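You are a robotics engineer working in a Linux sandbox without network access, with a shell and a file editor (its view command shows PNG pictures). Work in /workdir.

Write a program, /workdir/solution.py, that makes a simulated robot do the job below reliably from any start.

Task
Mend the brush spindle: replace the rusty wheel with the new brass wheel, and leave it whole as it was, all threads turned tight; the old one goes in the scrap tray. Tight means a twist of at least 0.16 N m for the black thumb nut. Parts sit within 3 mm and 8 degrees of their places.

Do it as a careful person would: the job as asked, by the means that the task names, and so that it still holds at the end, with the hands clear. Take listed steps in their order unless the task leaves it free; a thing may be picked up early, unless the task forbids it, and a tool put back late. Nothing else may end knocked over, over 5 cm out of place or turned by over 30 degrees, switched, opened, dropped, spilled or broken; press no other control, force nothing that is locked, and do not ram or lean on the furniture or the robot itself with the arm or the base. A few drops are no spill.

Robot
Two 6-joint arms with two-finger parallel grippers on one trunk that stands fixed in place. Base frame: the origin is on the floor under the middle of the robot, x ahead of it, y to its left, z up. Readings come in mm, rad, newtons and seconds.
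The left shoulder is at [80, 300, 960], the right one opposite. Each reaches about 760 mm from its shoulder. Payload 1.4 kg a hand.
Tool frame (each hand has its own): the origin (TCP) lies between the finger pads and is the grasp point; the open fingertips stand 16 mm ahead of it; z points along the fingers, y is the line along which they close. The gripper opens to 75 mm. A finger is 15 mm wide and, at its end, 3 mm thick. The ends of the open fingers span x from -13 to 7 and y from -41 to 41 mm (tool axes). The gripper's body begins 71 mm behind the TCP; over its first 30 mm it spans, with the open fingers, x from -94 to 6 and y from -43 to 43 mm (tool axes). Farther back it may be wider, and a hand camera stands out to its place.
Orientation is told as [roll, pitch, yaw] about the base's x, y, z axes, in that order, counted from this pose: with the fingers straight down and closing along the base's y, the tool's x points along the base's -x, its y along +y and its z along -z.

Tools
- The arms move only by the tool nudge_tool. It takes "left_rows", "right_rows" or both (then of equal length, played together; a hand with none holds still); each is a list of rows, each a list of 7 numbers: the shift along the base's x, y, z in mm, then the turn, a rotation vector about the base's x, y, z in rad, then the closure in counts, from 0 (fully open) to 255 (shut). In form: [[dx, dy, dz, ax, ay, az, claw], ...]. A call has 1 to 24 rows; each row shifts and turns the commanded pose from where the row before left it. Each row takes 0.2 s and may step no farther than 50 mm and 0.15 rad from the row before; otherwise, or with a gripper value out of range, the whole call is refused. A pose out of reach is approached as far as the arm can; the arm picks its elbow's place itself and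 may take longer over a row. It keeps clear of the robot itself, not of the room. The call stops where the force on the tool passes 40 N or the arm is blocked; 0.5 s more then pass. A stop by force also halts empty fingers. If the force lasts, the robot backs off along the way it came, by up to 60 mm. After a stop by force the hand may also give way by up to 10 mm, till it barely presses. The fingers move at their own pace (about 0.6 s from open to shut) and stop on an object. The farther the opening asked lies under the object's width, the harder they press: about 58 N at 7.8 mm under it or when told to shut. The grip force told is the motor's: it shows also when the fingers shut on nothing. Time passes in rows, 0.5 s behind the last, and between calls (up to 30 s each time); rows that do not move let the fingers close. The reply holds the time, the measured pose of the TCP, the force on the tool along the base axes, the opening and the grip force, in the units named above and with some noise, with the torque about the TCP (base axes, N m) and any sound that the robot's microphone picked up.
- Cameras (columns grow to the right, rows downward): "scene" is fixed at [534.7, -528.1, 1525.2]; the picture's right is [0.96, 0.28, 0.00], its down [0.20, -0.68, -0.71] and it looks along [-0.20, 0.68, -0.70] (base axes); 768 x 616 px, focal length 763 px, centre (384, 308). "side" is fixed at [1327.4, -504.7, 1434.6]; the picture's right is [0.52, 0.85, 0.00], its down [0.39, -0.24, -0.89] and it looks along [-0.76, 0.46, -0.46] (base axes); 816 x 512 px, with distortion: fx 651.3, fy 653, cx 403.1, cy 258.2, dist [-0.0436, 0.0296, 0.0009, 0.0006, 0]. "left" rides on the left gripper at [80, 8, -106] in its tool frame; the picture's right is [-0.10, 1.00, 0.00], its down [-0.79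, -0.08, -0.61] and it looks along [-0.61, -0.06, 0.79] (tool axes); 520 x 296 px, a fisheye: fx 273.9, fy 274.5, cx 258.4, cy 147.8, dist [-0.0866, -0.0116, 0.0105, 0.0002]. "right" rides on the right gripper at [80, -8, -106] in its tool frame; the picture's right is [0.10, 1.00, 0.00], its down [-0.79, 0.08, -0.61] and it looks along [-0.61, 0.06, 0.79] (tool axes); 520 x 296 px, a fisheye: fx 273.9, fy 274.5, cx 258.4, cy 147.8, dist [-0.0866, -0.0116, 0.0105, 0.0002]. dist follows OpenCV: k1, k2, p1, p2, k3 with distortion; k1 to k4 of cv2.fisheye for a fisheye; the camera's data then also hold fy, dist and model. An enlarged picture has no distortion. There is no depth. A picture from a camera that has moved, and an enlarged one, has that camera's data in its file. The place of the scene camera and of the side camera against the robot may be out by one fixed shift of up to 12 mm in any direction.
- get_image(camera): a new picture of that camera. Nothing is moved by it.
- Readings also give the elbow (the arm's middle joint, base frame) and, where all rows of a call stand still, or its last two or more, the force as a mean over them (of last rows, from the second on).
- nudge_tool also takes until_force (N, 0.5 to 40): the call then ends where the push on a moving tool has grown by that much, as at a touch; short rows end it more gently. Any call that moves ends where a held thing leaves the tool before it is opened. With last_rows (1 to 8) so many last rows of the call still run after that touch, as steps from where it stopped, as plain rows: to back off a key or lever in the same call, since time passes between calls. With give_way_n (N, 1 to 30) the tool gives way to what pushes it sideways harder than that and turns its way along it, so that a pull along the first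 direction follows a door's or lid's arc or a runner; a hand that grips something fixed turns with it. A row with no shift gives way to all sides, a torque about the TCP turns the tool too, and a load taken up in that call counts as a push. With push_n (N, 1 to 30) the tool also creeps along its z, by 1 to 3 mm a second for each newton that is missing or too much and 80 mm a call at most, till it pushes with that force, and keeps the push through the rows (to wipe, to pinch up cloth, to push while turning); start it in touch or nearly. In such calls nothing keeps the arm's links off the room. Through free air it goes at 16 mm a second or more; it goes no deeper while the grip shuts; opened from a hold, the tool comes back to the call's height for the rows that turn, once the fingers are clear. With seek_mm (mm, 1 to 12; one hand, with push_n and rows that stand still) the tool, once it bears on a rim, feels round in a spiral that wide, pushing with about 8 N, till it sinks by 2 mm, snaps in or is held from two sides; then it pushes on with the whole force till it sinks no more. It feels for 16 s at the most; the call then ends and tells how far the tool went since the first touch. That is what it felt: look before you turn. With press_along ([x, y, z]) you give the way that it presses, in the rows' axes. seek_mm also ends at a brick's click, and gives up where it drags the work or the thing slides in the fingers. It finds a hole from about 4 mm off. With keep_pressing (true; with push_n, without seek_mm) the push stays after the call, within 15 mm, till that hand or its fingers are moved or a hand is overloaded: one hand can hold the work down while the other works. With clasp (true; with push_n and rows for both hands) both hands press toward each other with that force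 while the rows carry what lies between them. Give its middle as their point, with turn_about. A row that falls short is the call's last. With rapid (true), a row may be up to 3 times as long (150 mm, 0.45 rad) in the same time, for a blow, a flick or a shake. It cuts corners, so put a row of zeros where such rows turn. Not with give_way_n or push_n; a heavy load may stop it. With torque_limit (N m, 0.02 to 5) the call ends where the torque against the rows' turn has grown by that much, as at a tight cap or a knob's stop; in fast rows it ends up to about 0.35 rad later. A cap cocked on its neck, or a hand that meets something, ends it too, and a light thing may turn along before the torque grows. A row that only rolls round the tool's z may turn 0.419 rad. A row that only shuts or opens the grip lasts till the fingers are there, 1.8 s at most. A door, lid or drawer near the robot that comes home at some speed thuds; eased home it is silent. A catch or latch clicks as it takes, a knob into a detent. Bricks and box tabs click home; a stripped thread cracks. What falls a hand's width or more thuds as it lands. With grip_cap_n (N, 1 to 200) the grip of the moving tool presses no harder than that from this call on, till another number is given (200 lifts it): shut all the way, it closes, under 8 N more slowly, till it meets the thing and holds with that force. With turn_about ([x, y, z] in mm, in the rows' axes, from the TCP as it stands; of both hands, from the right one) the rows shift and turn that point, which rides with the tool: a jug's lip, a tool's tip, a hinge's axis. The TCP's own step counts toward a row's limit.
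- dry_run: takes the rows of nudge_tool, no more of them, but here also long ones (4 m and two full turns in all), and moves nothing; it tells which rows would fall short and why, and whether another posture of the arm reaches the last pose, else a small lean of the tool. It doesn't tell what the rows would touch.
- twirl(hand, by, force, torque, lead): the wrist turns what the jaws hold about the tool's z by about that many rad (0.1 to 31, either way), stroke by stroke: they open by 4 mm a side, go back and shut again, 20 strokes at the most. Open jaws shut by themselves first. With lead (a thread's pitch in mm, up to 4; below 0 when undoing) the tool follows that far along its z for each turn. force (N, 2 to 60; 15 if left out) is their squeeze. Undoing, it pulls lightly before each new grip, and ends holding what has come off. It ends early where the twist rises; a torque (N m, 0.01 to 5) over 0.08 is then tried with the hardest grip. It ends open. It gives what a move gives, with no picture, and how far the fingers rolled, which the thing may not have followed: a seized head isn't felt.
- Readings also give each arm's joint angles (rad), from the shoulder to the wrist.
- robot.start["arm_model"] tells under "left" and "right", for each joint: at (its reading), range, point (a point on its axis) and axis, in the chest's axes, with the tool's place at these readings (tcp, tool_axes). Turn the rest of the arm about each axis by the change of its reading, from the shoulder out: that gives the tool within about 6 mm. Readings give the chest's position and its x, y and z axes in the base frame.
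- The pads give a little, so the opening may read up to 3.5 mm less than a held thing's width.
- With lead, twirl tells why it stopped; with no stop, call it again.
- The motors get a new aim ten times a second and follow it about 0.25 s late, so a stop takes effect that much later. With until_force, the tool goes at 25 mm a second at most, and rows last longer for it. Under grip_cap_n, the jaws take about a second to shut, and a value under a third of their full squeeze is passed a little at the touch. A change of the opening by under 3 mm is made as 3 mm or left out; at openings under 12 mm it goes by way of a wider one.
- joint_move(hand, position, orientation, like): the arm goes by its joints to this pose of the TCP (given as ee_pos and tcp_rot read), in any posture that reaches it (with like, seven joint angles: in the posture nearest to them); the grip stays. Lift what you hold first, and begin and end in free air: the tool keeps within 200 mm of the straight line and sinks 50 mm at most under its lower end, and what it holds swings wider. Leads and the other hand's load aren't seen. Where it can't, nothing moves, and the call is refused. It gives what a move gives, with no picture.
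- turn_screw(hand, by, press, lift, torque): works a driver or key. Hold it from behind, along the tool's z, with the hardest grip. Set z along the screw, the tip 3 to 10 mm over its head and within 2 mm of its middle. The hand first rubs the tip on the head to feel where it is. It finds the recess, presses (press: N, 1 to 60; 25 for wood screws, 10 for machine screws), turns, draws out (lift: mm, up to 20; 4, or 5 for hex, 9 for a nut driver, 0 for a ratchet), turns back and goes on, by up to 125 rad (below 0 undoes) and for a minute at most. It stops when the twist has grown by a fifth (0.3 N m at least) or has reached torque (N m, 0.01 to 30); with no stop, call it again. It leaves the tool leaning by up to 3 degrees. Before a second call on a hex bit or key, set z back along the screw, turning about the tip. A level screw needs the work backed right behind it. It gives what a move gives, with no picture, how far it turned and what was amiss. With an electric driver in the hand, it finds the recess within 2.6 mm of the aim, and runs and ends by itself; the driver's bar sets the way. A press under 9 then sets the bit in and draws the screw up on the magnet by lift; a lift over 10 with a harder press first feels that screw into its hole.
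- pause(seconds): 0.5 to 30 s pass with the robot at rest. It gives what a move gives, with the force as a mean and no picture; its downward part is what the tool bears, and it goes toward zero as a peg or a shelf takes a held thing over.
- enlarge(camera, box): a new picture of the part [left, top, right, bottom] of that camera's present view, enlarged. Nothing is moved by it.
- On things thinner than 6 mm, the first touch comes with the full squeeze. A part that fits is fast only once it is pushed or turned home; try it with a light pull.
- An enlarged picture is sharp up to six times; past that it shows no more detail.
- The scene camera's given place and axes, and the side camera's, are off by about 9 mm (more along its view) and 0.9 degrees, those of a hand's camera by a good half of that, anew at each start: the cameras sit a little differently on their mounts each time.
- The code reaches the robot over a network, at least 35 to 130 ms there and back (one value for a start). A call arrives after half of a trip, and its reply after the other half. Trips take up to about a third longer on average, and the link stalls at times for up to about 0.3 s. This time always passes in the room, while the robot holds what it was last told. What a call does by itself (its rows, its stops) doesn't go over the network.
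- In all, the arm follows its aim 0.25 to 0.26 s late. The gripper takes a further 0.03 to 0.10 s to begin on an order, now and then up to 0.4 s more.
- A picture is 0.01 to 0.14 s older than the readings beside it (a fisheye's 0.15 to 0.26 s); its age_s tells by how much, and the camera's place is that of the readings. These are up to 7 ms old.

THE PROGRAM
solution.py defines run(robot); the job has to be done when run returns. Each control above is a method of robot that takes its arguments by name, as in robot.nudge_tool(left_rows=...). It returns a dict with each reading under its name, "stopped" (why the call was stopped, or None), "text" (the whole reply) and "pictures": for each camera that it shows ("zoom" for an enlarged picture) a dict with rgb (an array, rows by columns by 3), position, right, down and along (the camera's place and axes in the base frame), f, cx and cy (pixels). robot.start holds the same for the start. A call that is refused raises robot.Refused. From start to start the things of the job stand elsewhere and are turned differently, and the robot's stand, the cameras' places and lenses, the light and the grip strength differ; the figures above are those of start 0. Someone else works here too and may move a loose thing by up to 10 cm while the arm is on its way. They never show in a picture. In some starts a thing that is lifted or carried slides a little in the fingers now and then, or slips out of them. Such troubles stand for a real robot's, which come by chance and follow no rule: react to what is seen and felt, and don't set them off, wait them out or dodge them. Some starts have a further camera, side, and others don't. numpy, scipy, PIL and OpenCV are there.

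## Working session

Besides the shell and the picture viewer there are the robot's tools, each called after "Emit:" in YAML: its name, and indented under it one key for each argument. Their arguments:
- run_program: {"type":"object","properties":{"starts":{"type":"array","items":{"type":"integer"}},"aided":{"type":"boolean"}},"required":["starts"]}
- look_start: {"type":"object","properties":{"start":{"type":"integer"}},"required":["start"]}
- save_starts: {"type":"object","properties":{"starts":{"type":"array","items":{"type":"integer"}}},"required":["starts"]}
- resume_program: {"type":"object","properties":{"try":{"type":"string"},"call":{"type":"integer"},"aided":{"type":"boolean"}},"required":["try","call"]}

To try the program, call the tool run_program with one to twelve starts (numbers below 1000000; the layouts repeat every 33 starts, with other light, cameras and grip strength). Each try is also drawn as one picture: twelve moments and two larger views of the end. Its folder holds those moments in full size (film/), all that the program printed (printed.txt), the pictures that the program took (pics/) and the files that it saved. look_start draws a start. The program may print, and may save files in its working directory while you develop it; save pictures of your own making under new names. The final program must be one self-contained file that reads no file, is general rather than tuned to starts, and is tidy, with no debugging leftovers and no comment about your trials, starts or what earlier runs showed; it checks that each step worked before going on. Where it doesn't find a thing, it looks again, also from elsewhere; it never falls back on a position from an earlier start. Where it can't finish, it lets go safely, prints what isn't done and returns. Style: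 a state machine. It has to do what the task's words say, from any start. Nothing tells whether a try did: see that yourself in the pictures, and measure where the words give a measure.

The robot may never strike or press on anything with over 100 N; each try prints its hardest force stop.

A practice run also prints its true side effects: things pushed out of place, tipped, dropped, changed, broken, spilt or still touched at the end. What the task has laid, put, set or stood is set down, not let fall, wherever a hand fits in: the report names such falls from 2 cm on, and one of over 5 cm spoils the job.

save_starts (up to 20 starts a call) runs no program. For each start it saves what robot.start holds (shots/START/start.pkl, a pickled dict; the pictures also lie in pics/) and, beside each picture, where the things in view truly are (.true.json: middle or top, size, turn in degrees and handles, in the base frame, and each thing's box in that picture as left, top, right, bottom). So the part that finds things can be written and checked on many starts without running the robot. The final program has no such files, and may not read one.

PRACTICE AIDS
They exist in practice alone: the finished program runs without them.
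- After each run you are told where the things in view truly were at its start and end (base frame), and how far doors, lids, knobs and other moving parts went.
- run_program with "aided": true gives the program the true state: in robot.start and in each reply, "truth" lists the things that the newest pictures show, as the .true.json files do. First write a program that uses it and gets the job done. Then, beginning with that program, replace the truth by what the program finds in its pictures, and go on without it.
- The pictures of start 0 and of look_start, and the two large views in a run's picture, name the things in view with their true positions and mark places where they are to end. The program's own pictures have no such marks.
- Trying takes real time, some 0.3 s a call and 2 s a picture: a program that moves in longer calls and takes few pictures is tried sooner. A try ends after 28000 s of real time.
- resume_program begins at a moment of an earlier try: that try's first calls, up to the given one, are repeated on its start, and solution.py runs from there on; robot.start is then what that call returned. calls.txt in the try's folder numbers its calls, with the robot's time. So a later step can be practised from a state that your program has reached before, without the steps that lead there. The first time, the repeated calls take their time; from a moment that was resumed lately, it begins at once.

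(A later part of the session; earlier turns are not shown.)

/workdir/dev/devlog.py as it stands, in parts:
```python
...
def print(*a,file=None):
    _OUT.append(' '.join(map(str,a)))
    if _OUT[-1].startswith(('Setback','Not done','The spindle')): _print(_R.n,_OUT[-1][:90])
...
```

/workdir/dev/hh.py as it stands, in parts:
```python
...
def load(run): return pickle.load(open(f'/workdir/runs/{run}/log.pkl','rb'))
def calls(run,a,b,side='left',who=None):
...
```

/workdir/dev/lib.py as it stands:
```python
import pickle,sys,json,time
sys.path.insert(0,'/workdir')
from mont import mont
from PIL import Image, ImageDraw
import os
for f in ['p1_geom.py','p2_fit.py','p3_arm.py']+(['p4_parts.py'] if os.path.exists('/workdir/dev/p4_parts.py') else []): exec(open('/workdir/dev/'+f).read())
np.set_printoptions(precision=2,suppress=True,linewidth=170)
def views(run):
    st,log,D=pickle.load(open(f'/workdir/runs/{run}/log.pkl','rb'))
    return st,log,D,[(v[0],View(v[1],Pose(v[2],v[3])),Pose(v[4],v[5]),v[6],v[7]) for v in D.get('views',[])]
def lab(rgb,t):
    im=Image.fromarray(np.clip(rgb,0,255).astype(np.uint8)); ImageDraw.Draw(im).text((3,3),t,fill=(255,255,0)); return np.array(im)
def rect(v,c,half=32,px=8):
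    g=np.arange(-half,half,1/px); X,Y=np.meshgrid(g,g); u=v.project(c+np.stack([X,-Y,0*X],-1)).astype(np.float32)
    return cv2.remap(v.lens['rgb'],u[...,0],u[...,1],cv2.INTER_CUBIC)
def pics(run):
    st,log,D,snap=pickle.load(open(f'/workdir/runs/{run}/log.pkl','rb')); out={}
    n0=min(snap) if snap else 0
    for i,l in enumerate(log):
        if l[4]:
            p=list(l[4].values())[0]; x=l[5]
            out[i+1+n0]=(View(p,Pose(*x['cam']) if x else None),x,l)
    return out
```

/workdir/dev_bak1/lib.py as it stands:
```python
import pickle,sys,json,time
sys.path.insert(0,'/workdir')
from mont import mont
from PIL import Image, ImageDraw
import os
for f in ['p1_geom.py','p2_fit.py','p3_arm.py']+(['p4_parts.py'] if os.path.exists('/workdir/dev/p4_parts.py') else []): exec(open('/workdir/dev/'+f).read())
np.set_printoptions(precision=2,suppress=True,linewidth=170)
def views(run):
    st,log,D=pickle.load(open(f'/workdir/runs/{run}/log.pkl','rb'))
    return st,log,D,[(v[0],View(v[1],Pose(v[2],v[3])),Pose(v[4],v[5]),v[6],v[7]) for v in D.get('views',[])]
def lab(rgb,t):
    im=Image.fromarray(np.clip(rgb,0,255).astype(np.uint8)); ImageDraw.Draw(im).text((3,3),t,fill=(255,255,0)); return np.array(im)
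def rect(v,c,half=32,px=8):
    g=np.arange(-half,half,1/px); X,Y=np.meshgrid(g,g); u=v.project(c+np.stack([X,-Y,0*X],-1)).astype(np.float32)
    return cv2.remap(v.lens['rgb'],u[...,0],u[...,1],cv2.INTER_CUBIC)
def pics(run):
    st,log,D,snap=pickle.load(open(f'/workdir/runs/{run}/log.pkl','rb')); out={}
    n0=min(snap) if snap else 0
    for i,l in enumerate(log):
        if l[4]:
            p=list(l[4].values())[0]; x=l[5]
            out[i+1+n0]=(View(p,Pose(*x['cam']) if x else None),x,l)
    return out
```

Emit:
run_program:
  starts: [22,7,8,9,10,11,14,15,16,17,18,19]
  aided: true

```text
start 22: the program ran to its end; ended at 480 s after 440 calls; force stops 0; side effects: none; picture: runs/017_start22/film.png
truly, at the start (base frame, mm): brass wheel middle [446.0, 381.0, 756.0], turned 74.0 degrees; red scouring wheel middle [552.0, 262.0, 832.0], turned -45.0 degrees; silver clamp flange middle [552.0, 262.0, 845.0], turned -45.0 degrees; black thumb nut middle [552.0, 262.0, 860.0], turned -45.0 degrees; rusty wheel middle [552.0, 262.0, 818.0], turned -45.0 degrees; scrap tray top [681.0, -58.0, 744.0], turned -39.0 degrees; funnel middle [544.0, -474.0, 872.0], turned -5.0 degrees; dark hardboard middle [470.0, 308.0, 744.0], turned -45.0 degrees; green brush spindle middle [552.0, 262.0, 804.0], turned -45.0 degrees; scrap tray middle [681.0, -58.0, 751.0], turned -39.0 degrees; waste jar middle [721.0, -537.0, 884.0], turned -55.0 degrees; lid middle [721.0, -537.0, 954.0], turned -55.0 degrees
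truly, at the end (base frame, mm): brass wheel middle [446.0, 381.0, 756.0], turned 74.0 degrees; red scouring wheel middle [530.0, 409.0, 756.0], turned -27.0 degrees; silver clamp flange middle [342.0, 358.0, 755.0], turned -30.0 degrees; black thumb nut middle [405.0, 287.0, 758.0], turned 19.0 degrees; rusty wheel middle [543.0, 91.0, 756.0], turned -68.0 degrees; scrap tray top [681.0, -58.0, 744.0], turned -39.0 degrees; dark hardboard middle [470.0, 308.0, 744.0], turned -45.0 degrees; green brush spindle middle [552.0, 262.0, 804.0], turned -45.0 degrees
341 Setback: the right arm stopped short: it is held up
352 Setback: the left arm stopped short: it is held up
364 Setback: the left arm stopped short: it is held up
376 Setback: the left arm stopped short: it is held up
388 Setback: the left arm stopped short: it is held up
400 Setback: the left arm stopped short: it is held up
412 Setback: the left arm stopped short: it is held up
424 Setback: the left arm stopped short: it is held up
436 Setback: the left arm stopped short: it is held up
440 Not done: lay the rusty wheel in the scrap tray, mount the brass wheel, mount the red whee

start 7: the program ran to its end; ended at 1063 s after 898 calls; force stops 0; side effects: none; picture: runs/017_start7/film.png
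truly, at the start (base frame, mm): brass wheel middle [459.0, 316.0, 756.0], turned 55.0 degrees; red scouring wheel middle [516.0, 156.0, 832.0], turned -45.0 degrees; silver clamp flange middle [516.0, 156.0, 845.0], turned -45.0 degrees; black thumb nut middle [516.0, 156.0, 860.0], turned -45.0 degrees; rusty wheel middle [516.0, 156.0, 818.0], turned -45.0 degrees; scrap tray top [640.0, -167.0, 744.0], turned -37.0 degrees; dark hardboard middle [435.0, 202.0, 744.0], turned -45.0 degrees; green brush spindle middle [516.0, 156.0, 804.0], turned -45.0 degrees; brush spindle leaflet middle [622.0, 420.0, 873.0], turned -47.0 degrees; teal t-shirt middle [233.0, 605.0, 779.0], its own corners (two of the hem, then the upper outer ends) [[282.0, 595.0, 745.0], [228.0, 596.0, 745.0], [172.0, 706.0, 745.0], [238.0, 652.0, 745.0]], the middle of its top edge [226.0, 643.0, 802.0], 16% lying open
truly, at the end (base frame, mm): brass wheel middle [516.0, 155.0, 818.0], turned 34.0 degrees; red scouring wheel middle [516.0, 155.0, 832.0], turned -45.0 degrees; silver clamp flange middle [516.0, 155.0, 845.0], turned -45.0 degrees; black thumb nut middle [516.0, 155.0, 860.0], turned -132.0 degrees; rusty wheel middle [636.0, -168.0, 751.0], turned -98.0 degrees; scrap tray top [640.0, -168.0, 744.0], turned -37.0 degrees; dark hardboard middle [435.0, 202.0, 744.0], turned -45.0 degrees; green brush spindle middle [516.0, 155.0, 804.0], turned -45.0 degrees; teal t-shirt middle [233.0, 605.0, 779.0], its own corners (two of the hem, then the upper outer ends) [[282.0, 595.0, 745.0], [228.0, 596.0, 745.0], [172.0, 706.0, 745.0], [238.0, 652.0, 745.0]], the middle of its top edge [226.0, 643.0, 802.0], 16% lying open; funnel middle [509.0, -580.0, 872.0], turned -5.0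 degrees; white wash basket middle [219.0, 608.0, 777.0], turned -45.0 degrees; brush spindle leaflet middle [622.0, 420.0, 873.0], turned -47.0 degrees; scrap tray middle [640.0, -168.0, 751.0], turned -37.0 degrees
898 The spindle is mended and the rusty wheel lies in the scrap tray.

start 8: the program ran to its end; ended at 987 s after 894 calls; force stops 0; side effects: none; picture: runs/017_start8/film.png
truly, at the start (base frame, mm): brass wheel middle [450.0, 339.0, 756.0], turned 16.0 degrees; red scouring wheel middle [516.0, 226.0, 832.0], turned -45.0 degrees; silver clamp flange middle [516.0, 226.0, 845.0], turned -45.0 degrees; black thumb nut middle [516.0, 226.0, 860.0], turned -45.0 degrees; rusty wheel middle [516.0, 226.0, 818.0], turned -45.0 degrees; scrap tray top [625.0, -87.0, 744.0], turned -41.0 degrees; dark hardboard middle [435.0, 272.0, 744.0], turned -45.0 degrees; green brush spindle middle [516.0, 226.0, 804.0], turned -45.0 degrees; scrap tray middle [625.0, -87.0, 751.0], turned -41.0 degrees
truly, at the end (base frame, mm): brass wheel middle [515.0, 227.0, 818.0], turned -4.0 degrees; red scouring wheel middle [515.0, 227.0, 832.0], turned -51.0 degrees; silver clamp flange middle [515.0, 227.0, 845.0], turned -128.0 degrees; black thumb nut middle [516.0, 226.0, 860.0], turned 80.0 degrees; rusty wheel middle [619.0, -92.0, 751.0], turned -84.0 degrees; scrap tray top [625.0, -87.0, 744.0], turned -41.0 degrees; dark hardboard middle [435.0, 272.0, 744.0], turned -45.0 degrees; funnel middle [509.0, -509.0, 872.0], turned -5.0 degrees; green brush spindle middle [516.0, 226.0, 804.0], turned -45.0 degrees; teal t-shirt middle [233.0, 676.0, 779.0], its own corners (two of the hem, then the upper outer ends) [[282.0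, 665.0, 745.0], [228.0, 667.0, 745.0], [172.0, 777.0, 745.0], [238.0, 723.0, 745.0]], the middle of its top edge [226.0, 713.0, 802.0], 16% lying open
894 The spindle is mended and the rusty wheel lies in the scrap tray.

start 9: the program ran to its end; ended at 919 s after 819 calls; force stops 0; side effects: none; picture: runs/017_start9/film.png
truly, at the start (base frame, mm): brass wheel middle [391.0, 124.0, 756.0], turned -138.0 degrees; red scouring wheel middle [516.0, 156.0, 832.0], turned -45.0 degrees; silver clamp flange middle [516.0, 156.0, 845.0], turned -45.0 degrees; black thumb nut middle [516.0, 156.0, 860.0], turned -45.0 degrees; rusty wheel middle [516.0, 156.0, 818.0], turned -45.0 degrees; scrap tray top [611.0, -132.0, 744.0], turned -44.0 degrees; dark hardboard middle [435.0, 202.0, 744.0], turned -45.0 degrees; green brush spindle middle [516.0, 156.0, 804.0], turned -45.0 degrees; teal t-shirt middle [233.0, 605.0, 779.0], its own corners (two of the hem, then the upper outer ends) [[281.0, 595.0, 745.0], [227.0, 596.0, 745.0], [172.0, 706.0, 745.0], [237.0, 652.0, 745.0]], the middle of its top edge [225.0, 643.0, 802.0], 16% lying open; scrap tray middle [611.0, -132.0, 751.0], turned -44.0 degrees; brush spindle leaflet middle [669.0, 436.0, 873.0], turned -38.0 degrees
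truly, at the end (base frame, mm): brass wheel middle [517.0, 155.0, 818.0], turned -127.0 degrees; red scouring wheel middle [516.0, 155.0, 832.0], turned -44.0 degrees; silver clamp flange middle [516.0, 155.0, 845.0], turned -38.0 degrees; black thumb nut middle [516.0, 155.0, 860.0], turned 83.0 degrees; rusty wheel middle [603.0, -138.0, 751.0], turned -82.0 degrees; scrap tray top [611.0, -132.0, 744.0], turned -44.0 degrees; dark hardboard middle [435.0, 202.0, 744.0], turned -45.0 degrees; green brush spindle middle [516.0, 155.0, 804.0], turned -45.0 degrees; funnel middle [509.0, -580.0, 872.0], turned -5.0 degrees; teal t-shirt middle [233.0, 605.0, 779.0], its own corners (two of the hem, then the upper outer ends) [[281.0, 595.0, 745.0], [227.0, 596.0, 745.0], [172.0, 706.0, 745.0], [237.0, 652.0, 745.0]], the middle of its top edge [225.0, 643.0, 802.0], 16% lying open; white wash basket middle [219.0, 608.0, 777.0], turned -45.0 degrees; scrap tray middle [611.0, -132.0, 751.0], turned -44.0 degrees; brush spindle leaflet middle [669.0, 436.0, 873.0], turned -38.0 degrees
819 The spindle is mended and the rusty wheel lies in the scrap tray.

start 10: the program ran to its end; ended at 968 s after 848 calls; force stops 0; side effects: none; picture: runs/017_start10/film.png
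truly, at the start (base frame, mm): brass wheel middle [361.0, 332.0, 756.0], turned 28.0 degrees; red scouring wheel middle [516.0, 156.0, 832.0], turned -45.0 degrees; silver clamp flange middle [516.0, 156.0, 845.0], turned -45.0 degrees; black thumb nut middle [516.0, 156.0, 860.0], turned -45.0 degrees; rusty wheel middle [516.0, 156.0, 818.0], turned -45.0 degrees; scrap tray top [604.0, -122.0, 744.0], turned -48.0 degrees; dark hardboard middle [435.0, 202.0, 744.0], turned -45.0 degrees; green brush spindle middle [516.0, 156.0, 804.0], turned -45.0 degrees; brush spindle leaflet middle [603.0, 461.0, 873.0], turned -45.0 degrees; teal t-shirt middle [233.0, 605.0, 779.0], its own corners (two of the hem, then the upper outer ends) [[281.0, 595.0, 745.0], [227.0, 596.0, 745.0], [172.0, 706.0, 745.0], [237.0, 652.0, 745.0]], the middle of its top edge [225.0, 643.0, 802.0], 16% lying open; scrap tray middle [604.0, -122.0, 751.0], turned -48.0 degrees; white wash basket middle [219.0, 608.0, 777.0], turned -45.0 degrees
truly, at the end (base frame, mm): brass wheel middle [518.0, 156.0, 818.0], turned 2.0 degrees; red scouring wheel middle [518.0, 156.0, 832.0], turned -46.0 degrees; silver clamp flange middle [518.0, 155.0, 845.0], turned -26.0 degrees; black thumb nut middle [518.0, 156.0, 860.0], turned 81.0 degrees; rusty wheel middle [599.0, -127.0, 751.0], turned -83.0 degrees; scrap tray top [604.0, -122.0, 744.0], turned -48.0 degrees; dark hardboard middle [435.0, 202.0, 744.0], turned -45.0 degrees; green brush spindle middle [518.0, 156.0, 804.0], turned -45.0 degrees; brush spindle leaflet middle [603.0, 461.0, 873.0], turned -45.0 degrees; teal t-shirt middle [233.0, 605.0, 779.0], its own corners (two of the hem, then the upper outer ends) [[281.0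, 595.0, 745.0], [227.0, 596.0, 745.0], [172.0, 706.0, 745.0], [237.0, 652.0, 745.0]], the middle of its top edge [225.0, 643.0, 802.0], 16% lying open; funnel middle [509.0, -580.0, 872.0], turned -5.0 degrees; white wash basket middle [219.0, 608.0, 777.0], turned -45.0 degrees; scrap tray middle [604.0, -122.0, 751.0], turned -48.0 degrees
848 The spindle is mended and the rusty wheel lies in the scrap tray.

start 11: the program ran to its end; ended at 938 s after 813 calls; force stops 0; side effects: none; picture: runs/017_start11/film.png
truly, at the start (base frame, mm): brass wheel middle [352.0, 168.0, 756.0], turned 115.0 degrees; red scouring wheel middle [481.0, 191.0, 832.0], turned -45.0 degrees; silver clamp flange middle [481.0, 191.0, 845.0], turned -45.0 degrees; black thumb nut middle [481.0, 191.0, 860.0], turned -45.0 degrees; rusty wheel middle [481.0, 191.0, 818.0], turned -45.0 degrees; scrap tray top [611.0, -128.0, 744.0], turned -48.0 degrees; dark hardboard middle [400.0, 237.0, 744.0], turned -45.0 degrees; green brush spindle middle [481.0, 191.0, 804.0], turned -45.0 degrees; brush spindle leaflet middle [626.0, 469.0, 873.0], turned -54.0 degrees; teal t-shirt middle [198.0, 641.0, 779.0], its own corners (two of the hem, then the upper outer ends) [[246.0, 630.0, 745.0], [192.0, 632.0, 745.0], [137.0, 741.0, 745.0], [202.0, 688.0, 745.0]], the middle of its top edge [190.0, 678.0, 802.0], 16% lying open; scrap tray middle [611.0, -128.0, 751.0], turned -48.0 degrees
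truly, at the end (base frame, mm): brass wheel middle [481.0, 191.0, 818.0], turned 122.0 degrees; red scouring wheel middle [481.0, 191.0, 832.0], turned -46.0 degrees; silver clamp flange middle [482.0, 191.0, 845.0], turned -35.0 degrees; black thumb nut middle [481.0, 191.0, 860.0], turned 85.0 degrees; rusty wheel middle [606.0, -131.0, 751.0], turned -88.0 degrees; scrap tray top [611.0, -128.0, 744.0], turned -48.0 degrees; dark hardboard middle [400.0, 237.0, 744.0], turned -45.0 degrees; green brush spindle middle [481.0, 191.0, 804.0], turned -45.0 degrees; funnel middle [474.0, -544.0, 872.0], turned -5.0 degrees; teal t-shirt middle [198.0, 641.0, 779.0], its own corners (two of the hem, then the upper outer ends) [[246.0, 630.0, 745.0], [192.0, 632.0, 745.0], [137.0, 741.0, 745.0], [202.0, 688.0, 745.0]], the middle of its top edge [190.0, 678.0, 802.0], 16% lying open; brush spindle leaflet middle [626.0, 469.0, 873.0], turned -54.0 degrees; white wash basket middle [184.0, 643.0, 777.0], turned -45.0 degrees
813 The spindle is mended and the rusty wheel lies in the scrap tray.

start 14: the program ran to its end; ended at 1002 s after 924 calls; force stops 0; side effects: none; picture: runs/017_start14/film.png
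truly, at the start (base frame, mm): brass wheel middle [416.0, 353.0, 756.0], turned 132.0 degrees; red scouring wheel middle [516.0, 226.0, 832.0], turned -45.0 degrees; silver clamp flange middle [516.0, 226.0, 845.0], turned -45.0 degrees; black thumb nut middle [516.0, 226.0, 860.0], turned -45.0 degrees; rusty wheel middle [516.0, 226.0, 818.0], turned -45.0 degrees; scrap tray top [637.0, -88.0, 744.0], turned -35.0 degrees; dark hardboard middle [435.0, 272.0, 744.0], turned -45.0 degrees; green brush spindle middle [516.0, 226.0, 804.0], turned -45.0 degrees
truly, at the end (base frame, mm): brass wheel middle [515.0, 227.0, 818.0], turned 113.0 degrees; red scouring wheel middle [515.0, 227.0, 832.0], turned -46.0 degrees; silver clamp flange middle [515.0, 227.0, 845.0], turned -83.0 degrees; black thumb nut middle [515.0, 227.0, 860.0], turned 69.0 degrees; rusty wheel middle [630.0, -94.0, 751.0], turned -86.0 degrees; scrap tray top [637.0, -88.0, 744.0], turned -35.0 degrees; dark hardboard middle [435.0, 273.0, 744.0], turned -45.0 degrees; green brush spindle middle [515.0, 227.0, 804.0], turned -45.0 degrees; funnel middle [509.0, -509.0, 872.0], turned -5.0 degrees; teal t-shirt middle [233.0, 676.0, 779.0], its own corners (two of the hem, then the upper outer ends) [[281.0, 665.0, 745.0], [227.0, 667.0, 745.0], [172.0, 777.0, 745.0], [237.0, 723.0, 745.0]], the middle of its top edge [225.0, 714.0, 802.0], 16% lying open; brush spindle leaflet middle [645.0, 515.0, 873.0], turned -57.0 degrees
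924 The spindle is mended and the rusty wheel lies in the scrap tray.

start 15: the program ran to its end; ended at 983 s after 917 calls; force stops 0; side effects: none; picture: runs/017_start15/film.png
truly, at the start (base frame, mm): brass wheel middle [401.0, 405.0, 756.0], turned 85.0 degrees; red scouring wheel middle [516.0, 226.0, 832.0], turned -45.0 degrees; silver clamp flange middle [516.0, 226.0, 845.0], turned -45.0 degrees; black thumb nut middle [516.0, 226.0, 860.0], turned -45.0 degrees; rusty wheel middle [516.0, 226.0, 818.0], turned -45.0 degrees; scrap tray top [625.0, -85.0, 744.0], turned -37.0 degrees; funnel middle [509.0, -509.0, 872.0], turned -5.0 degrees; dark hardboard middle [435.0, 272.0, 744.0], turned -45.0 degrees; scrap tray middle [625.0, -85.0, 751.0], turned -37.0 degrees; green brush spindle middle [516.0, 226.0, 804.0], turned -45.0 degrees; waste jar middle [686.0, -573.0, 884.0], turned -55.0 degrees; lid middle [686.0, -573.0, 954.0], turned -55.0 degrees; brush spindle leaflet middle [583.0, 543.0, 873.0], turned -42.0 degrees; teal t-shirt middle [233.0, 676.0, 779.0], its own corners (two of the hem, then the upper outer ends) [[282.0, 665.0, 745.0], [228.0, 667.0, 745.0], [172.0, 777.0, 745.0], [238.0, 723.0, 745.0]], the middle of its top edge [226.0, 713.0, 802.0], 16% lying open
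truly, at the end (base frame, mm): brass wheel middle [517.0, 226.0, 818.0], turned 38.0 degrees; red scouring wheel middle [517.0, 226.0, 832.0], turned -57.0 degrees; silver clamp flange middle [517.0, 226.0, 845.0], turned -50.0 degrees; black thumb nut middle [517.0, 226.0, 860.0], turned 72.0 degrees; rusty wheel middle [626.0, -83.0, 751.0], turned -85.0 degrees; scrap tray top [625.0, -85.0, 744.0], turned -37.0 degrees; dark hardboard middle [435.0, 272.0, 744.0], turned -45.0 degrees; green brush spindle middle [517.0, 226.0, 804.0], turned -45.0 degrees; funnel middle [509.0, -509.0, 872.0], turned -5.0 degrees; brush spindle leaflet middle [583.0, 543.0, 873.0], turned -42.0 degrees; teal t-shirt middle [233.0, 676.0, 779.0], its own corners (two of the hem, then the upper outer ends) [[282.0, 665.0, 745.0], [228.0, 667.0, 745.0], [172.0, 777.0, 745.0], [238.0, 723.0, 745.0]], the middle of its top edge [226.0, 713.0, 802.0], 16% lying open
259 Setback: the left arm stopped short: stopped in row 14 (left hand): the held thing left th
675 Setback: the nut has slid in the fingers
917 The spindle is mended and the rusty wheel lies in the scrap tray.

start 16: the program ran to its end; ended at 970 s after 838 calls; force stops 0; side effects: none; picture: runs/017_start16/film.png
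truly, at the start (base frame, mm): brass wheel middle [390.0, 297.0, 756.0], turned -130.0 degrees; red scouring wheel middle [481.0, 120.0, 832.0], turned -45.0 degrees; silver clamp flange middle [481.0, 120.0, 845.0], turned -45.0 degrees; black thumb nut middle [481.0, 120.0, 860.0], turned -45.0 degrees; rusty wheel middle [481.0, 120.0, 818.0], turned -45.0 degrees; scrap tray top [580.0, -169.0, 744.0], turned -51.0 degrees; dark hardboard middle [399.0, 166.0, 744.0], turned -45.0 degrees; green brush spindle middle [481.0, 120.0, 804.0], turned -45.0 degrees; brush spindle leaflet middle [549.0, 416.0, 873.0], turned -44.0 degrees; teal t-shirt middle [198.0, 570.0, 779.0], its own corners (two of the hem, then the upper outer ends) [[246.0, 559.0, 745.0], [192.0, 561.0, 745.0], [136.0, 670.0, 745.0], [202.0, 617.0, 745.0]], the middle of its top edge [190.0, 607.0, 802.0], 16% lying open; white wash basket middle [184.0, 573.0, 777.0], turned -45.0 degrees; scrap tray middle [580.0, -169.0, 751.0], turned -51.0 degrees
truly, at the end (base frame, mm): brass wheel middle [481.0, 120.0, 818.0], turned -155.0 degrees; red scouring wheel middle [481.0, 121.0, 832.0], turned -44.0 degrees; silver clamp flange middle [481.0, 121.0, 845.0], turned -24.0 degrees; black thumb nut middle [481.0, 121.0, 860.0], turned 80.0 degrees; rusty wheel middle [576.0, -175.0, 751.0], turned -97.0 degrees; scrap tray top [580.0, -169.0, 744.0], turned -51.0 degrees; dark hardboard middle [400.0, 166.0, 744.0], turned -45.0 degrees; brush spindle leaflet middle [549.0, 416.0, 873.0], turned -44.0 degrees; teal t-shirt middle [198.0, 570.0, 779.0], its own corners (two of the hem, then the upper outer ends) [[246.0, 559.0, 745.0], [192.0, 561.0, 745.0], [136.0, 670.0, 745.0], [202.0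, 617.0, 745.0]], the middle of its top edge [190.0, 607.0, 802.0], 16% lying open; green brush spindle middle [481.0, 121.0, 804.0], turned -45.0 degrees; white wash basket middle [184.0, 573.0, 777.0], turned -45.0 degrees; funnel middle [474.0, -615.0, 872.0], turned -5.0 degrees; scrap tray middle [580.0, -169.0, 751.0], turned -51.0 degrees
838 The spindle is mended and the rusty wheel lies in the scrap tray.

start 17: the program ran to its end; ended at 935 s after 835 calls; force stops 0; side effects: none; picture: runs/017_start17/film.png
truly, at the start (base frame, mm): brass wheel middle [438.0, 327.0, 756.0], turned 58.0 degrees; red scouring wheel middle [516.0, 156.0, 832.0], turned -45.0 degrees; silver clamp flange middle [516.0, 156.0, 845.0], turned -45.0 degrees; black thumb nut middle [516.0, 156.0, 860.0], turned -45.0 degrees; rusty wheel middle [516.0, 156.0, 818.0], turned -45.0 degrees; scrap tray top [605.0, -144.0, 744.0], turned -45.0 degrees; dark hardboard middle [435.0, 202.0, 744.0], turned -45.0 degrees; green brush spindle middle [516.0, 156.0, 804.0], turned -45.0 degrees; brush spindle leaflet middle [661.0, 456.0, 873.0], turned -42.0 degrees; scrap tray middle [605.0, -144.0, 751.0], turned -45.0 degrees
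truly, at the end (base frame, mm): brass wheel middle [516.0, 156.0, 818.0], turned 35.0 degrees; red scouring wheel middle [516.0, 155.0, 832.0], turned -46.0 degrees; silver clamp flange middle [516.0, 155.0, 845.0], turned -46.0 degrees; black thumb nut middle [516.0, 156.0, 860.0], turned 88.0 degrees; rusty wheel middle [604.0, -148.0, 751.0], turned -81.0 degrees; scrap tray top [605.0, -144.0, 744.0], turned -45.0 degrees; dark hardboard middle [435.0, 202.0, 744.0], turned -45.0 degrees; green brush spindle middle [516.0, 156.0, 804.0], turned -45.0 degrees; teal t-shirt middle [233.0, 605.0, 779.0], its own corners (two of the hem, then the upper outer ends) [[281.0, 595.0, 745.0], [227.0, 596.0, 745.0], [172.0, 706.0, 745.0], [237.0, 652.0, 745.0]], the middle of its top edge [225.0, 643.0, 802.0], 16% lying open; funnel middle [509.0, -580.0, 872.0], turned -5.0 degrees; white wash basket middle [219.0, 608.0, 777.0], turned -45.0 degrees; brush spindle leaflet middle [661.0, 456.0, 873.0], turned -42.0 degrees; scrap tray middle [605.0, -144.0, 751.0], turned -45.0 degrees
835 The spindle is mended and the rusty wheel lies in the scrap tray.

start 18: the program ran to its end; ended at 997 s after 826 calls; force stops 0; side effects: none; picture: runs/017_start18/film.png
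truly, at the start (base frame, mm): brass wheel middle [398.0, 285.0, 756.0], turned 66.0 degrees; red scouring wheel middle [516.0, 156.0, 832.0], turned -45.0 degrees; silver clamp flange middle [516.0, 156.0, 845.0], turned -45.0 degrees; black thumb nut middle [516.0, 156.0, 860.0], turned -45.0 degrees; rusty wheel middle [516.0, 156.0, 818.0], turned -45.0 degrees; scrap tray top [634.0, -153.0, 744.0], turned -54.0 degrees; dark hardboard middle [435.0, 202.0, 744.0], turned -45.0 degrees; green brush spindle middle [516.0, 156.0, 804.0], turned -45.0 degrees; brush spindle leaflet middle [664.0, 422.0, 873.0], turned -42.0 degrees; teal t-shirt middle [233.0, 605.0, 779.0], its own corners (two of the hem, then the upper outer ends) [[281.0, 595.0, 745.0], [227.0, 596.0, 745.0], [172.0, 706.0, 745.0], [237.0, 652.0, 745.0]], the middle of its top edge [225.0, 643.0, 802.0], 16% lying open; white wash basket middle [219.0, 608.0, 777.0], turned -45.0 degrees
truly, at the end (base frame, mm): brass wheel middle [516.0, 156.0, 818.0], turned 51.0 degrees; red scouring wheel middle [516.0, 156.0, 832.0], turned -46.0 degrees; silver clamp flange middle [516.0, 156.0, 845.0], turned -46.0 degrees; black thumb nut middle [516.0, 156.0, 860.0], turned 77.0 degrees; rusty wheel middle [629.0, -157.0, 751.0], turned -97.0 degrees; scrap tray top [634.0, -153.0, 744.0], turned -54.0 degrees; dark hardboard middle [435.0, 202.0, 744.0], turned -45.0 degrees; green brush spindle middle [516.0, 156.0, 804.0], turned -45.0 degrees; teal t-shirt middle [233.0, 605.0, 779.0], its own corners (two of the hem, then the upper outer ends) [[281.0, 595.0, 745.0], [227.0, 596.0, 745.0], [172.0, 706.0, 745.0], [237.0, 652.0, 745.0]], the middle of its top edge [225.0, 643.0, 802.0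], 16% lying open; funnel middle [509.0, -580.0, 872.0], turned -5.0 degrees; white wash basket middle [219.0, 608.0, 777.0], turned -45.0 degrees; brush spindle leaflet middle [664.0, 422.0, 873.0], turned -42.0 degrees
826 The spindle is mended and the rusty wheel lies in the scrap tray.

start 19: the program ran to its end; ended at 999 s after 829 calls; force stops 0; side effects: none; picture: runs/017_start19/film.png
truly, at the start (base frame, mm): brass wheel middle [308.0, 242.0, 756.0], turned 158.0 degrees; red scouring wheel middle [516.0, 156.0, 832.0], turned -45.0 degrees; silver clamp flange middle [516.0, 156.0, 845.0], turned -45.0 degrees; black thumb nut middle [516.0, 156.0, 860.0], turned -45.0 degrees; rusty wheel middle [516.0, 156.0, 818.0], turned -45.0 degrees; scrap tray top [616.0, -136.0, 744.0], turned -40.0 degrees; dark hardboard middle [435.0, 202.0, 744.0], turned -45.0 degrees; green brush spindle middle [516.0, 156.0, 804.0], turned -45.0 degrees; teal t-shirt middle [233.0, 605.0, 779.0], its own corners (two of the hem, then the upper outer ends) [[282.0, 595.0, 745.0], [228.0, 596.0, 745.0], [172.0, 706.0, 745.0], [238.0, 652.0, 745.0]], the middle of its top edge [226.0, 643.0, 802.0], 16% lying open; white wash basket middle [219.0, 608.0, 777.0], turned -45.0 degrees; scrap tray middle [616.0, -136.0, 751.0], turned -40.0 degrees; brush spindle leaflet middle [666.0, 460.0, 873.0], turned -39.0 degrees
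truly, at the end (base frame, mm): brass wheel middle [517.0, 155.0, 818.0], turned 150.0 degrees; red scouring wheel middle [517.0, 156.0, 832.0], turned -46.0 degrees; silver clamp flange middle [517.0, 156.0, 845.0], turned -42.0 degrees; black thumb nut middle [517.0, 155.0, 860.0], turned 78.0 degrees; rusty wheel middle [609.0, -142.0, 751.0], turned -93.0 degrees; scrap tray top [616.0, -136.0, 744.0], turned -40.0 degrees; dark hardboard middle [435.0, 201.0, 744.0], turned -45.0 degrees; green brush spindle middle [517.0, 155.0, 804.0], turned -45.0 degrees; teal t-shirt middle [233.0, 605.0, 779.0], its own corners (two of the hem, then the upper outer ends) [[282.0, 595.0, 745.0], [228.0, 596.0, 745.0], [172.0, 706.0, 745.0], [238.0, 652.0, 745.0]], the middle of its top edge [226.0, 643.0, 802.0], 16% lying open; funnel middle [509.0, -580.0, 872.0], turned -5.0 degrees; white wash basket middle [219.0, 608.0, 777.0], turned -45.0 degrees; brush spindle leaflet middle [666.0, 460.0, 873.0], turned -39.0 degrees
619 Setback: the nut is not between the fingers
829 The spindle is mended and the rusty wheel lies in the scrap tray.
```

```bash
cd /workdir/dev; cut -c1-150 ../runs/017_start22/trace.txt | grep -v "^   [0-9]* track" | sed -n '34,60p'; python3 - <<'E' | cut -c1-210
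exec(open('hh.py').read())
st,log,D,snap=load('017_start22')
for i,l in enumerate(log):
    if 336<=i+1<=354:
        side='right' if 'right_rows' in l[2] else 'left'
        if l[0]=='nudge_tool':
            r=np.array(l[2][side+'_rows']); o=l[3]; print(i+1,side,len(r),r.sum(0)[:6],o[side+'_ee_pos'],np.degrees(o[side+'_joint angles']).round(0),o[side+'_ft_force'],[(k,v) for k,v in o.items() if 'reach' in k])
        else: print(i+1,l[0],l[3]['text'][:150] if l[0]!='enlarge' else '')
E
```

```text
   280 put red wheel -0.07 [1.08 0.45 0.09]
== 282 t=356 take_off ['rusty'] None [([551.0, 262.0, 818.0], -45.0, 0)]
   286 on shaft rusty wheel 4.0 0.98
== 299 t=376 lift_off ['rusty'] rusty wheel [([551.0, 261.0, 819.0], -45.0, 0)]
   301 hold rusty wheel 48 0 [-0.15 -0.09  0.41] 0.17
== 302 t=380 park [] rusty wheel [([553.0, 261.0, 897.0], -45.0, 0)]
   309 hold rusty wheel 47 0 [ 1.07 -0.4   0.14] 0.3
   327 put rusty wheel 1.94 [ 0.78 -0.41  2.08]
== 329 t=402 take_scrap [] None [([543.0, 91.0, 756.0], -68.0, 0)]
Setback: the right arm stopped short: it is held up
== 341 t=422 recover [] None [([543.0, 91.0, 756.0], -68.0, 0)]
Setback: the left arm stopped short: it is held up
== 352 t=429 recover [] None [([543.0, 91.0, 756.0], -68.0, 0)]
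Setback: the left arm stopped short: it is held up
== 364 t=436 recover [] None [([543.0, 91.0, 756.0], -68.0, 0)]
Setback: the left arm stopped short: it is held up
== 376 t=442 recover [] None [([543.0, 91.0, 756.0], -68.0, 0)]
Setback: the left arm stopped short: it is held up
== 388 t=448 recover [] None [([543.0, 91.0, 756.0], -68.0, 0)]
Setback: the left arm stopped short: it is held up
== 400 t=455 recover [] None [([543.0, 91.0, 756.0], -68.0, 0)]
Setback: the left arm stopped short: it is held up
== 412 t=462 recover [] None [([543.0, 91.0, 756.0], -68.0, 0)]
Setback: the left arm stopped short: it is held up
== 424 t=468 recover [] None [([543.0, 91.0, 756.0], -68.0, 0)]
Setback: the left arm stopped short: it is held up
Not done: lay the rusty wheel in the scrap tray, mount the brass wheel, mount the red wheel, mount the flange, mount the nut, tighten the nut
336 dry_run every row is in reach
337 right 13 [ 139.3  -127.33  -20.72    0.2    -0.13    0.72] [545.8, -17.4, 936.4] [ 22.  57.   0.  35.  65.  51. -61.] [-2.9, -0.7, -1.0] []
338 enlarge 
339 enlarge 
340 dry_run every row is in reach
341 right 24 [-290.43  242.94   -0.05    0.07    0.04   -1.39] [275.7, 199.8, 937.1] [ 76.  56.   0.  38.  67. 133.  61.] [1.9, -6.7, -0.4] []
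342 left 3 [0. 0. 0. 0. 0. 0.] [297.0, 316.0, 998.0] [ -0.  -6.   0. 106.  71.  94.  -3.] [-1.0, 6.0, 0.4] []
343 left 2 [-2.93 15.17 -1.91  0.08  0.02  0.  ] [290.4, 321.6, 998.5] [ -0.  -6.   0. 106.  73.  96.  -4.] [-3.5, 3.0, 1.3] []
344 dry_run left hand would fall short: row 1 (row 1: the arm would meet the other arm; short by 53.0 mm and 0.07 rad; no clear posture reaches the last pose from
345 dry_run left hand would fall short: row 1 (row 1: the arm would meet the other arm; short by 84.0 mm and 0.07 rad; no clear posture reaches the last pose from
346 dry_run left hand would fall short: row 1 (row 1: the arm would meet the other arm; short by 12.0 mm and 0.017 rad; no clear posture reaches the last pose fro
347 dry_run left hand would fall short: row 1 (row 1: the arm would meet the other arm; short by 108.0 mm and 0.07 rad; no clear posture reaches the last pose fro
348 dry_run every row is in reach
349 left 9 [127.29 -44.92 -36.18  -0.09  -0.27  -0.1 ] [422.8, 272.5, 958.8] [  5.   7.   0. 103.  45.  90.  -3.] [-1.0, 0.6, 0.0] []
350 enlarge 
351 left 1 [0. 0. 0. 0. 0. 0.] [424.5, 272.2, 958.8] [  5.   7.   0. 103.  45.  90.  -3.] [-0.6, 1.2, 0.1] []
352 left 12 [126.83  -9.57 -47.62   0.01   0.1    0.  ] [444.1, 270.3, 948.6] [ 5. 12.  0. 99. 44. 90. -3.] [-2.1, 0.4, -1.1] [('left hand out of reach, approached as far as the arm can', 'row 1 (row 1: the arm
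353 left 3 [0. 0. 0. 0. 0. 0.] [444.1, 270.3, 948.7] [ 5. 12.  0. 99. 44. 90. -3.] [-0.7, -1.1, -0.3] []
354 left 2 [-0.  -0.   0.1 -0.   0.   0. ] [444.5, 270.1, 950.3] [ 5. 12.  0. 99. 45. 90. -3.] [-0.8, 0.6, 0.3] []
```

```bash
cd /workdir/runs; for d in 017_start* 016_start*; do echo "$d: $(grep -B1 '== .* finish' $d/trace.txt | grep stroke | cut -c1-150) $(grep 'final' $d/trace.txt)"; done; grep -h "struck" 017_*/trace.txt | cut -c1-100; grep -c joint_move 017_*/calls.txt | tr '\n' ' '
```

```text
017_start10:    844 stroke 102.23 [0.07 0.07 0.27 0.32 0.25] [  1.8   -0.42 108.68]    847 final 102.04
017_start11:    809 stroke 102.43 [-0.01  0.03  0.06  0.16  0.23  0.51  0.35] [  5.36  -1.05 107.01]    812 final 102.11
017_start14:    920 stroke 102.26 [0.02 0.05 0.11 0.24 0.51 0.46] [  1.    -0.5  106.25]    923 final 101.72
017_start15:    913 stroke 102.24 [-0.02  0.11  0.21  0.22  0.43  0.36] [  3.08   0.57 107.1 ]    916 final 101.84
017_start16:    834 stroke 102.21 [0.   0.13 0.22 0.38 0.22 0.48 0.25] [  2.03  -1.05 107.04]    837 final 102.14
017_start17:    831 stroke 102.37 [0.03 0.   0.1  0.19 0.31 0.4  0.26] [  1.1   -1.19 105.86]    834 final 102.1
017_start18:    822 stroke 102.19 [0.01 0.04 0.12 0.25 0.45 0.27] [ -1.07  -0.87 106.07]    825 final 101.87
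017_start19:    825 stroke 102.3 [0.04 0.04 0.17 0.24 0.19 0.28 0.36] [  3.25  -1.37 106.88]    828 final 101.96
017_start22:  
017_start7:    894 stroke 102.42 [0.01 0.03 0.01 0.04 0.19 0.27 0.29 0.26] [  1.64   0.47 106.97]    897 final 102.07
017_start8:    890 stroke 102.02 [0.03 0.07 0.22 0.23 0.44] [  1.41   0.05 107.77]    893 final 102.61
017_start9:    815 stroke 102.31 [ 0.01 -0.01  0.08  0.15  0.33  0.54  0.37] [  0.7   -1.85 105.64]    818 final 102.05
016_start1:    804 stroke 102.38 [0.01 0.02 0.1  0.18 0.24 0.47 0.36] [  4.41  -2.44 106.9 ]    807 final 102.2
016_start12:    844 stroke 102.35 [0.06 0.07 0.18 0.17 0.3  0.44 0.21 0.41] [  3.09  -3.21 107.97]    847 final 102.21
016_start13:    922 stroke 102.28 [0.05 0.05 0.1  0.17 0.22 0.48 0.48] [  1.73  -1.22 105.99]    925 final 102.1
016_start22:  
016_start3:    909 stroke 102.34 [0.08 0.13 0.22 0.46 0.39] [  3.14   0.76 106.81]    912 final 102.04
016_start5:    784 stroke 102.19 [0.03 0.14 0.29 0.29 0.32] [  1.68   1.09 106.45]    787 final 101.7
   12 struck [5.02 3.62]
017_start10/calls.txt:0 017_start11/calls.txt:0 017_start14/calls.txt:0 017_start15/calls.txt:1 017_start16/calls.txt:0 017_start17/calls.txt:0 017_start18/calls.txt:0 017_start19/calls.txt:0 017_start22/calls.txt:8 017_start7/calls.txt:0 017_start8/calls.txt:0 017_start9/calls.txt:0 
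```

```bash
cd /workdir/dev; grep -v track ../runs/017_start19/trace.txt | grep -B4 -A12 Setback | cut -c1-150; echo; grep -v track ../runs/017_start15/trace.txt | grep -B4 -A9 "Setback" | cut -c1-150;  python3 - <<'E' | cut -c1-210
exec(open('hh.py').read())
calls('017_start19',594,620,who='black')
E
```

```text
   593 down flange 0.1 [ 0.67  0.37 -0.36] -5.02
   596 on shaft flange 4.0 1.0
== 596 t=684 fetch ['brass', 'red', 'flange'] None [([416.0, 266.0, 758.0], 25.0, 0)]
   619 touch nut 0.92 None
Setback: the nut is not between the fingers
== 619 t=705 recover ['brass', 'red', 'flange'] None [([352.0, 268.0, 758.0], 26.0, 0)]
== 632 t=720 fetch ['brass', 'red', 'flange'] None [([352.0, 268.0, 758.0], 26.0, 0)]
   654 touch nut 0.96 [-0.96  0.19 -0.18]
   658 hold nut 48 20 [-2.24  0.33 -1.16] 0.48
== 658 t=743 mount ['brass', 'red', 'flange'] nut [([350.0, 267.0, 789.0], 26.0, 0)]
   662 hold nut 48 20 [-0.1  -0.59  0.74] 3.25
   672 over [ 0.06 -0.35  0.8 ]
   678 down nut 1.6 [-0.43 -0.16 -2.91] -7.91
== 678 t=764 start_thread ['brass', 'red', 'flange'] nut [([517.0, 156.0, 868.0], 104.0, 0)]
   679 started 0.05 [  0.51   0.11 109.22]
   686 pull 0.71 -14.22 -7.91
== 688 t=778 tighten ['brass', 'red', 'flange', 'nut'] None [([517.0, 156.0, 867.0], -73.0, 0)]

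   254 hold red wheel 48 32 [-1.65  0.25  0.08] 0.24
== 255 t=319 park ['rusty'] red wheel [([512.0, 227.0, 892.0], -46.0, 1)]
   !! stopped 259 stopped in row 14 (left hand): the held thing left the tool; the commanded pose is now the measured one
   !! sound 259 thud
Setback: the left arm stopped short: stopped in row 14 (left hand): the held thing left the tool; the commanded pose is now the measured one
== 259 t=323 recover ['rusty'] red wheel [([326.0, 347.0, 756.0], -36.0, 0)]
   269 on shaft red wheel 36.0 0.0
== 273 t=337 take_off ['rusty'] None [([517.0, 227.0, 818.0], -45.0, 0)]
   276 on shaft rusty wheel 2.0 0.98
== 287 t=353 lift_off ['rusty'] rusty wheel [([516.0, 226.0, 818.0], -46.0, 0)]
   289 hold rusty wheel 48 0 [-1.92  0.26 -0.74] 0.38
== 290 t=357 park [] rusty wheel [([513.0, 227.0, 891.0], -46.0, 1)]
   298 hold rusty wheel 48 0 [-0.28  0.2   0.23] 0.54
   317 put rusty wheel 2.09 [ 0.26 -0.7   2.33]
--
   667 touch nut 1.13 [-1.35 -0.84 -0.15]
   671 hold nut 48 18 [-8.48  0.35 -0.14] 0.59
== 671 t=684 mount ['brass', 'red', 'flange'] nut [([379.0, 285.0, 798.0], 17.0, 1)]
   675 hold nut 48 19 [ 0.01  0.14 -0.07] 0.44
Setback: the nut has slid in the fingers
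== 675 t=691 recover ['brass', 'red', 'flange'] nut [([515.0, 231.0, 905.0], 100.0, 1)]
== 680 t=697 park ['brass', 'red', 'flange'] nut [([421.0, 247.0, 945.0], 11.0, 2)]
   687 hold nut 48 17 [ 0.36 -0.12 -0.24] 1.89
   707 put nut 0.45 [0.36 0.76 1.  ]
== 709 t=719 fetch ['brass', 'red', 'flange'] None [([373.0, 247.0, 758.0], 10.0, 0)]
   734 touch nut 1.92 [-3.57  0.13 -0.2 ]
   747 touch nut 1.71 [ 0.09 -1.58 -0.22]
   751 hold nut 48 17 [ 0.75  0.06 -0.23] 0.84
== 751 t=749 mount ['brass', 'red', 'flange'] nut [([370.0, 249.0, 798.0], 9.0, 1)]
594 1 [0. 0. 0. 0. 0. 0.] -> [516.6, 153.9, 856.5] [ -1. -14. -17.] F [-1.1, -0.4, 1.3] op 49.8  [([416.0, 266.0, 758.0], 25.0, 0)]
595 7 [-3.59  0.87 47.77 -0.   -0.03 -0.  ] -> [514.4, 155.1, 898.6] [ -1. -15. -17.] F [-1.0, 0.6, -0.4] op 49.8  [([416.0, 266.0, 758.0], 25.0, 0)]
596 enlarge 
597 1 [0. 0. 0. 0. 0. 0.] -> [514.4, 155.1, 898.6] [ -1. -15. -17.] F [-0.1, 0.5, -0.6] op 49.8  [([416.0, 266.0, 758.0], 25.0, 0)]
598 dry_run every row is in reach
599 3 [ 0.9  -0.5  -0.13 -0.   -0.   -0.  ] -> [514.6, 154.8, 898.6] [ -1. -15. -17.] F [-0.5, 0.5, -1.1] op 49.8  [([416.0, 266.0, 758.0], 25.0, 0)]
600 15 [-101.78  111.2  -102.42    0.      0.      0.22] -> [415.3, 267.2, 802.7] [ -1. -16.  -5.] F [-0.7, 0.6, 0.2] op 49.8  [([416.0, 266.0, 758.0], 25.0, 0)]
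601 enlarge 
602 1 [-1.2  -0.32 -3.   -0.    0.01  0.  ] -> [413.7, 266.5, 798.9] [ -1. -15.  -5.] F [-1.4, 0.2, 0.5] op 49.8  [([416.0, 266.0, 758.0], 25.0, 0)]
603 1 [-0.22  0.09 -3.   -0.    0.    0.  ] -> [413.9, 266.5, 795.8] [ -1. -15.  -4.] F [-0.5, -0.2, 0.1] op 49.8  [([416.0, 266.0, 758.0], 25.0, 0)]
604 1 [-0.32  0.1  -3.   -0.    0.    0.  ] -> [414.1, 266.2, 793.2] [ -1. -15.  -4.] F [0.1, 0.6, 2.2] op 49.8  [([416.0, 266.0, 758.0], 25.0, 0)]
605 1 [-0.43  0.27 -3.   -0.    0.    0.  ] -> [411.8, 267.5, 789.4] [ -1. -15.  -4.] F [-3.4, -0.2, 0.8] op 49.8  [([367.0, 267.0, 758.0], 26.0, 0)]
606 1 [ 0.99 -0.5  -3.    0.    0.   -0.  ] -> [411.2, 266.7, 785.5] [ -1. -15.  -4.] F [-0.1, 0.5, -0.1] op 49.8  [([352.0, 268.0, 758.0], 26.0, 0)]
607 1 [ 1.36 -0.03 -3.   -0.   -0.    0.  ] -> [412.2, 267.1, 783.5] [ -1. -15.  -4.] F [-0.3, -0.6, 0.8] op 49.8  [([352.0, 268.0, 758.0], 26.0, 0)]
608 1 [ 0.77 -0.27 -3.    0.   -0.    0.  ] -> [413.1, 267.2, 780.0] [ -1. -15.  -4.] F [-1.1, -0.1, 0.7] op 49.8  [([352.0, 268.0, 758.0], 26.0, 0)]
609 1 [ 0.25 -0.33 -3.    0.   -0.   -0.  ] -> [414.0, 266.7, 777.8] [ -1. -15.  -4.] F [-0.8, -0.7, 0.8] op 49.8  [([352.0, 268.0, 758.0], 26.0, 0)]
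610 1 [-0.29 -0.03 -3.    0.   -0.    0.  ] -> [415.3, 266.0, 775.4] [ -1. -15.  -5.] F [3.1, 0.1, -0.6] op 49.8  [([352.0, 268.0, 758.0], 26.0, 0)]
611 1 [-1.05  0.38 -3.   -0.    0.    0.  ] -> [415.0, 265.9, 773.4] [ -1. -15.  -5.] F [0.6, 1.0, 1.6] op 49.8  [([352.0, 268.0, 758.0], 26.0, 0)]
612 1 [-0.86  0.44 -3.   -0.    0.    0.  ] -> [414.1, 266.6, 770.0] [ -1. -15.  -4.] F [-0.1, -0.5, 0.1] op 49.8  [([352.0, 268.0, 758.0], 26.0, 0)]
613 1 [-0.29  0.02 -3.   -0.    0.    0.  ] -> [413.3, 267.2, 766.8] [ -1. -15.  -4.] F [0.0, -0.3, 0.8] op 49.8  [([352.0, 268.0, 758.0], 26.0, 0)]
614 1 [ 0.21 -0.33 -3.    0.    0.   -0.  ] -> [414.1, 266.7, 765.1] [ -1. -15.  -4.] F [-1.9, 0.6, 2.4] op 49.8  [([352.0, 268.0, 758.0], 26.0, 0)]
615 1 [-0.27 -0.03 -3.    0.    0.   -0.  ] -> [414.1, 266.9, 764.9] [ -1. -15.  -4.] F [-1.3, -1.1, 4.3] op 49.8  [([352.0, 268.0, 758.0], 26.0, 0)]
616 1 [ 0.  0. -3.  0.  0. -0.] -> [414.1, 266.6, 764.7] [ -1. -15.  -4.] F [-2.0, 0.0, 6.3] op 49.8  [([352.0, 268.0, 758.0], 26.0, 0)]
617 dry_run every row is in reach
618 1 [0.  0.  6.3 0.  0.  0. ] -> [414.2, 266.6, 765.3] [ -1. -15.  -4.] F [-1.4, -0.1, 1.8] op 49.8  [([352.0, 268.0, 758.0], 26.0, 0)]
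619 enlarge 
620 3 [0. 0. 0. 0. 0. 0.] -> [414.1, 266.6, 765.1] [ -1. -15.  -4.] F [-1.8, 1.1, 1.7] op 49.8  [([352.0, 268.0, 758.0], 26.0, 0)]
```

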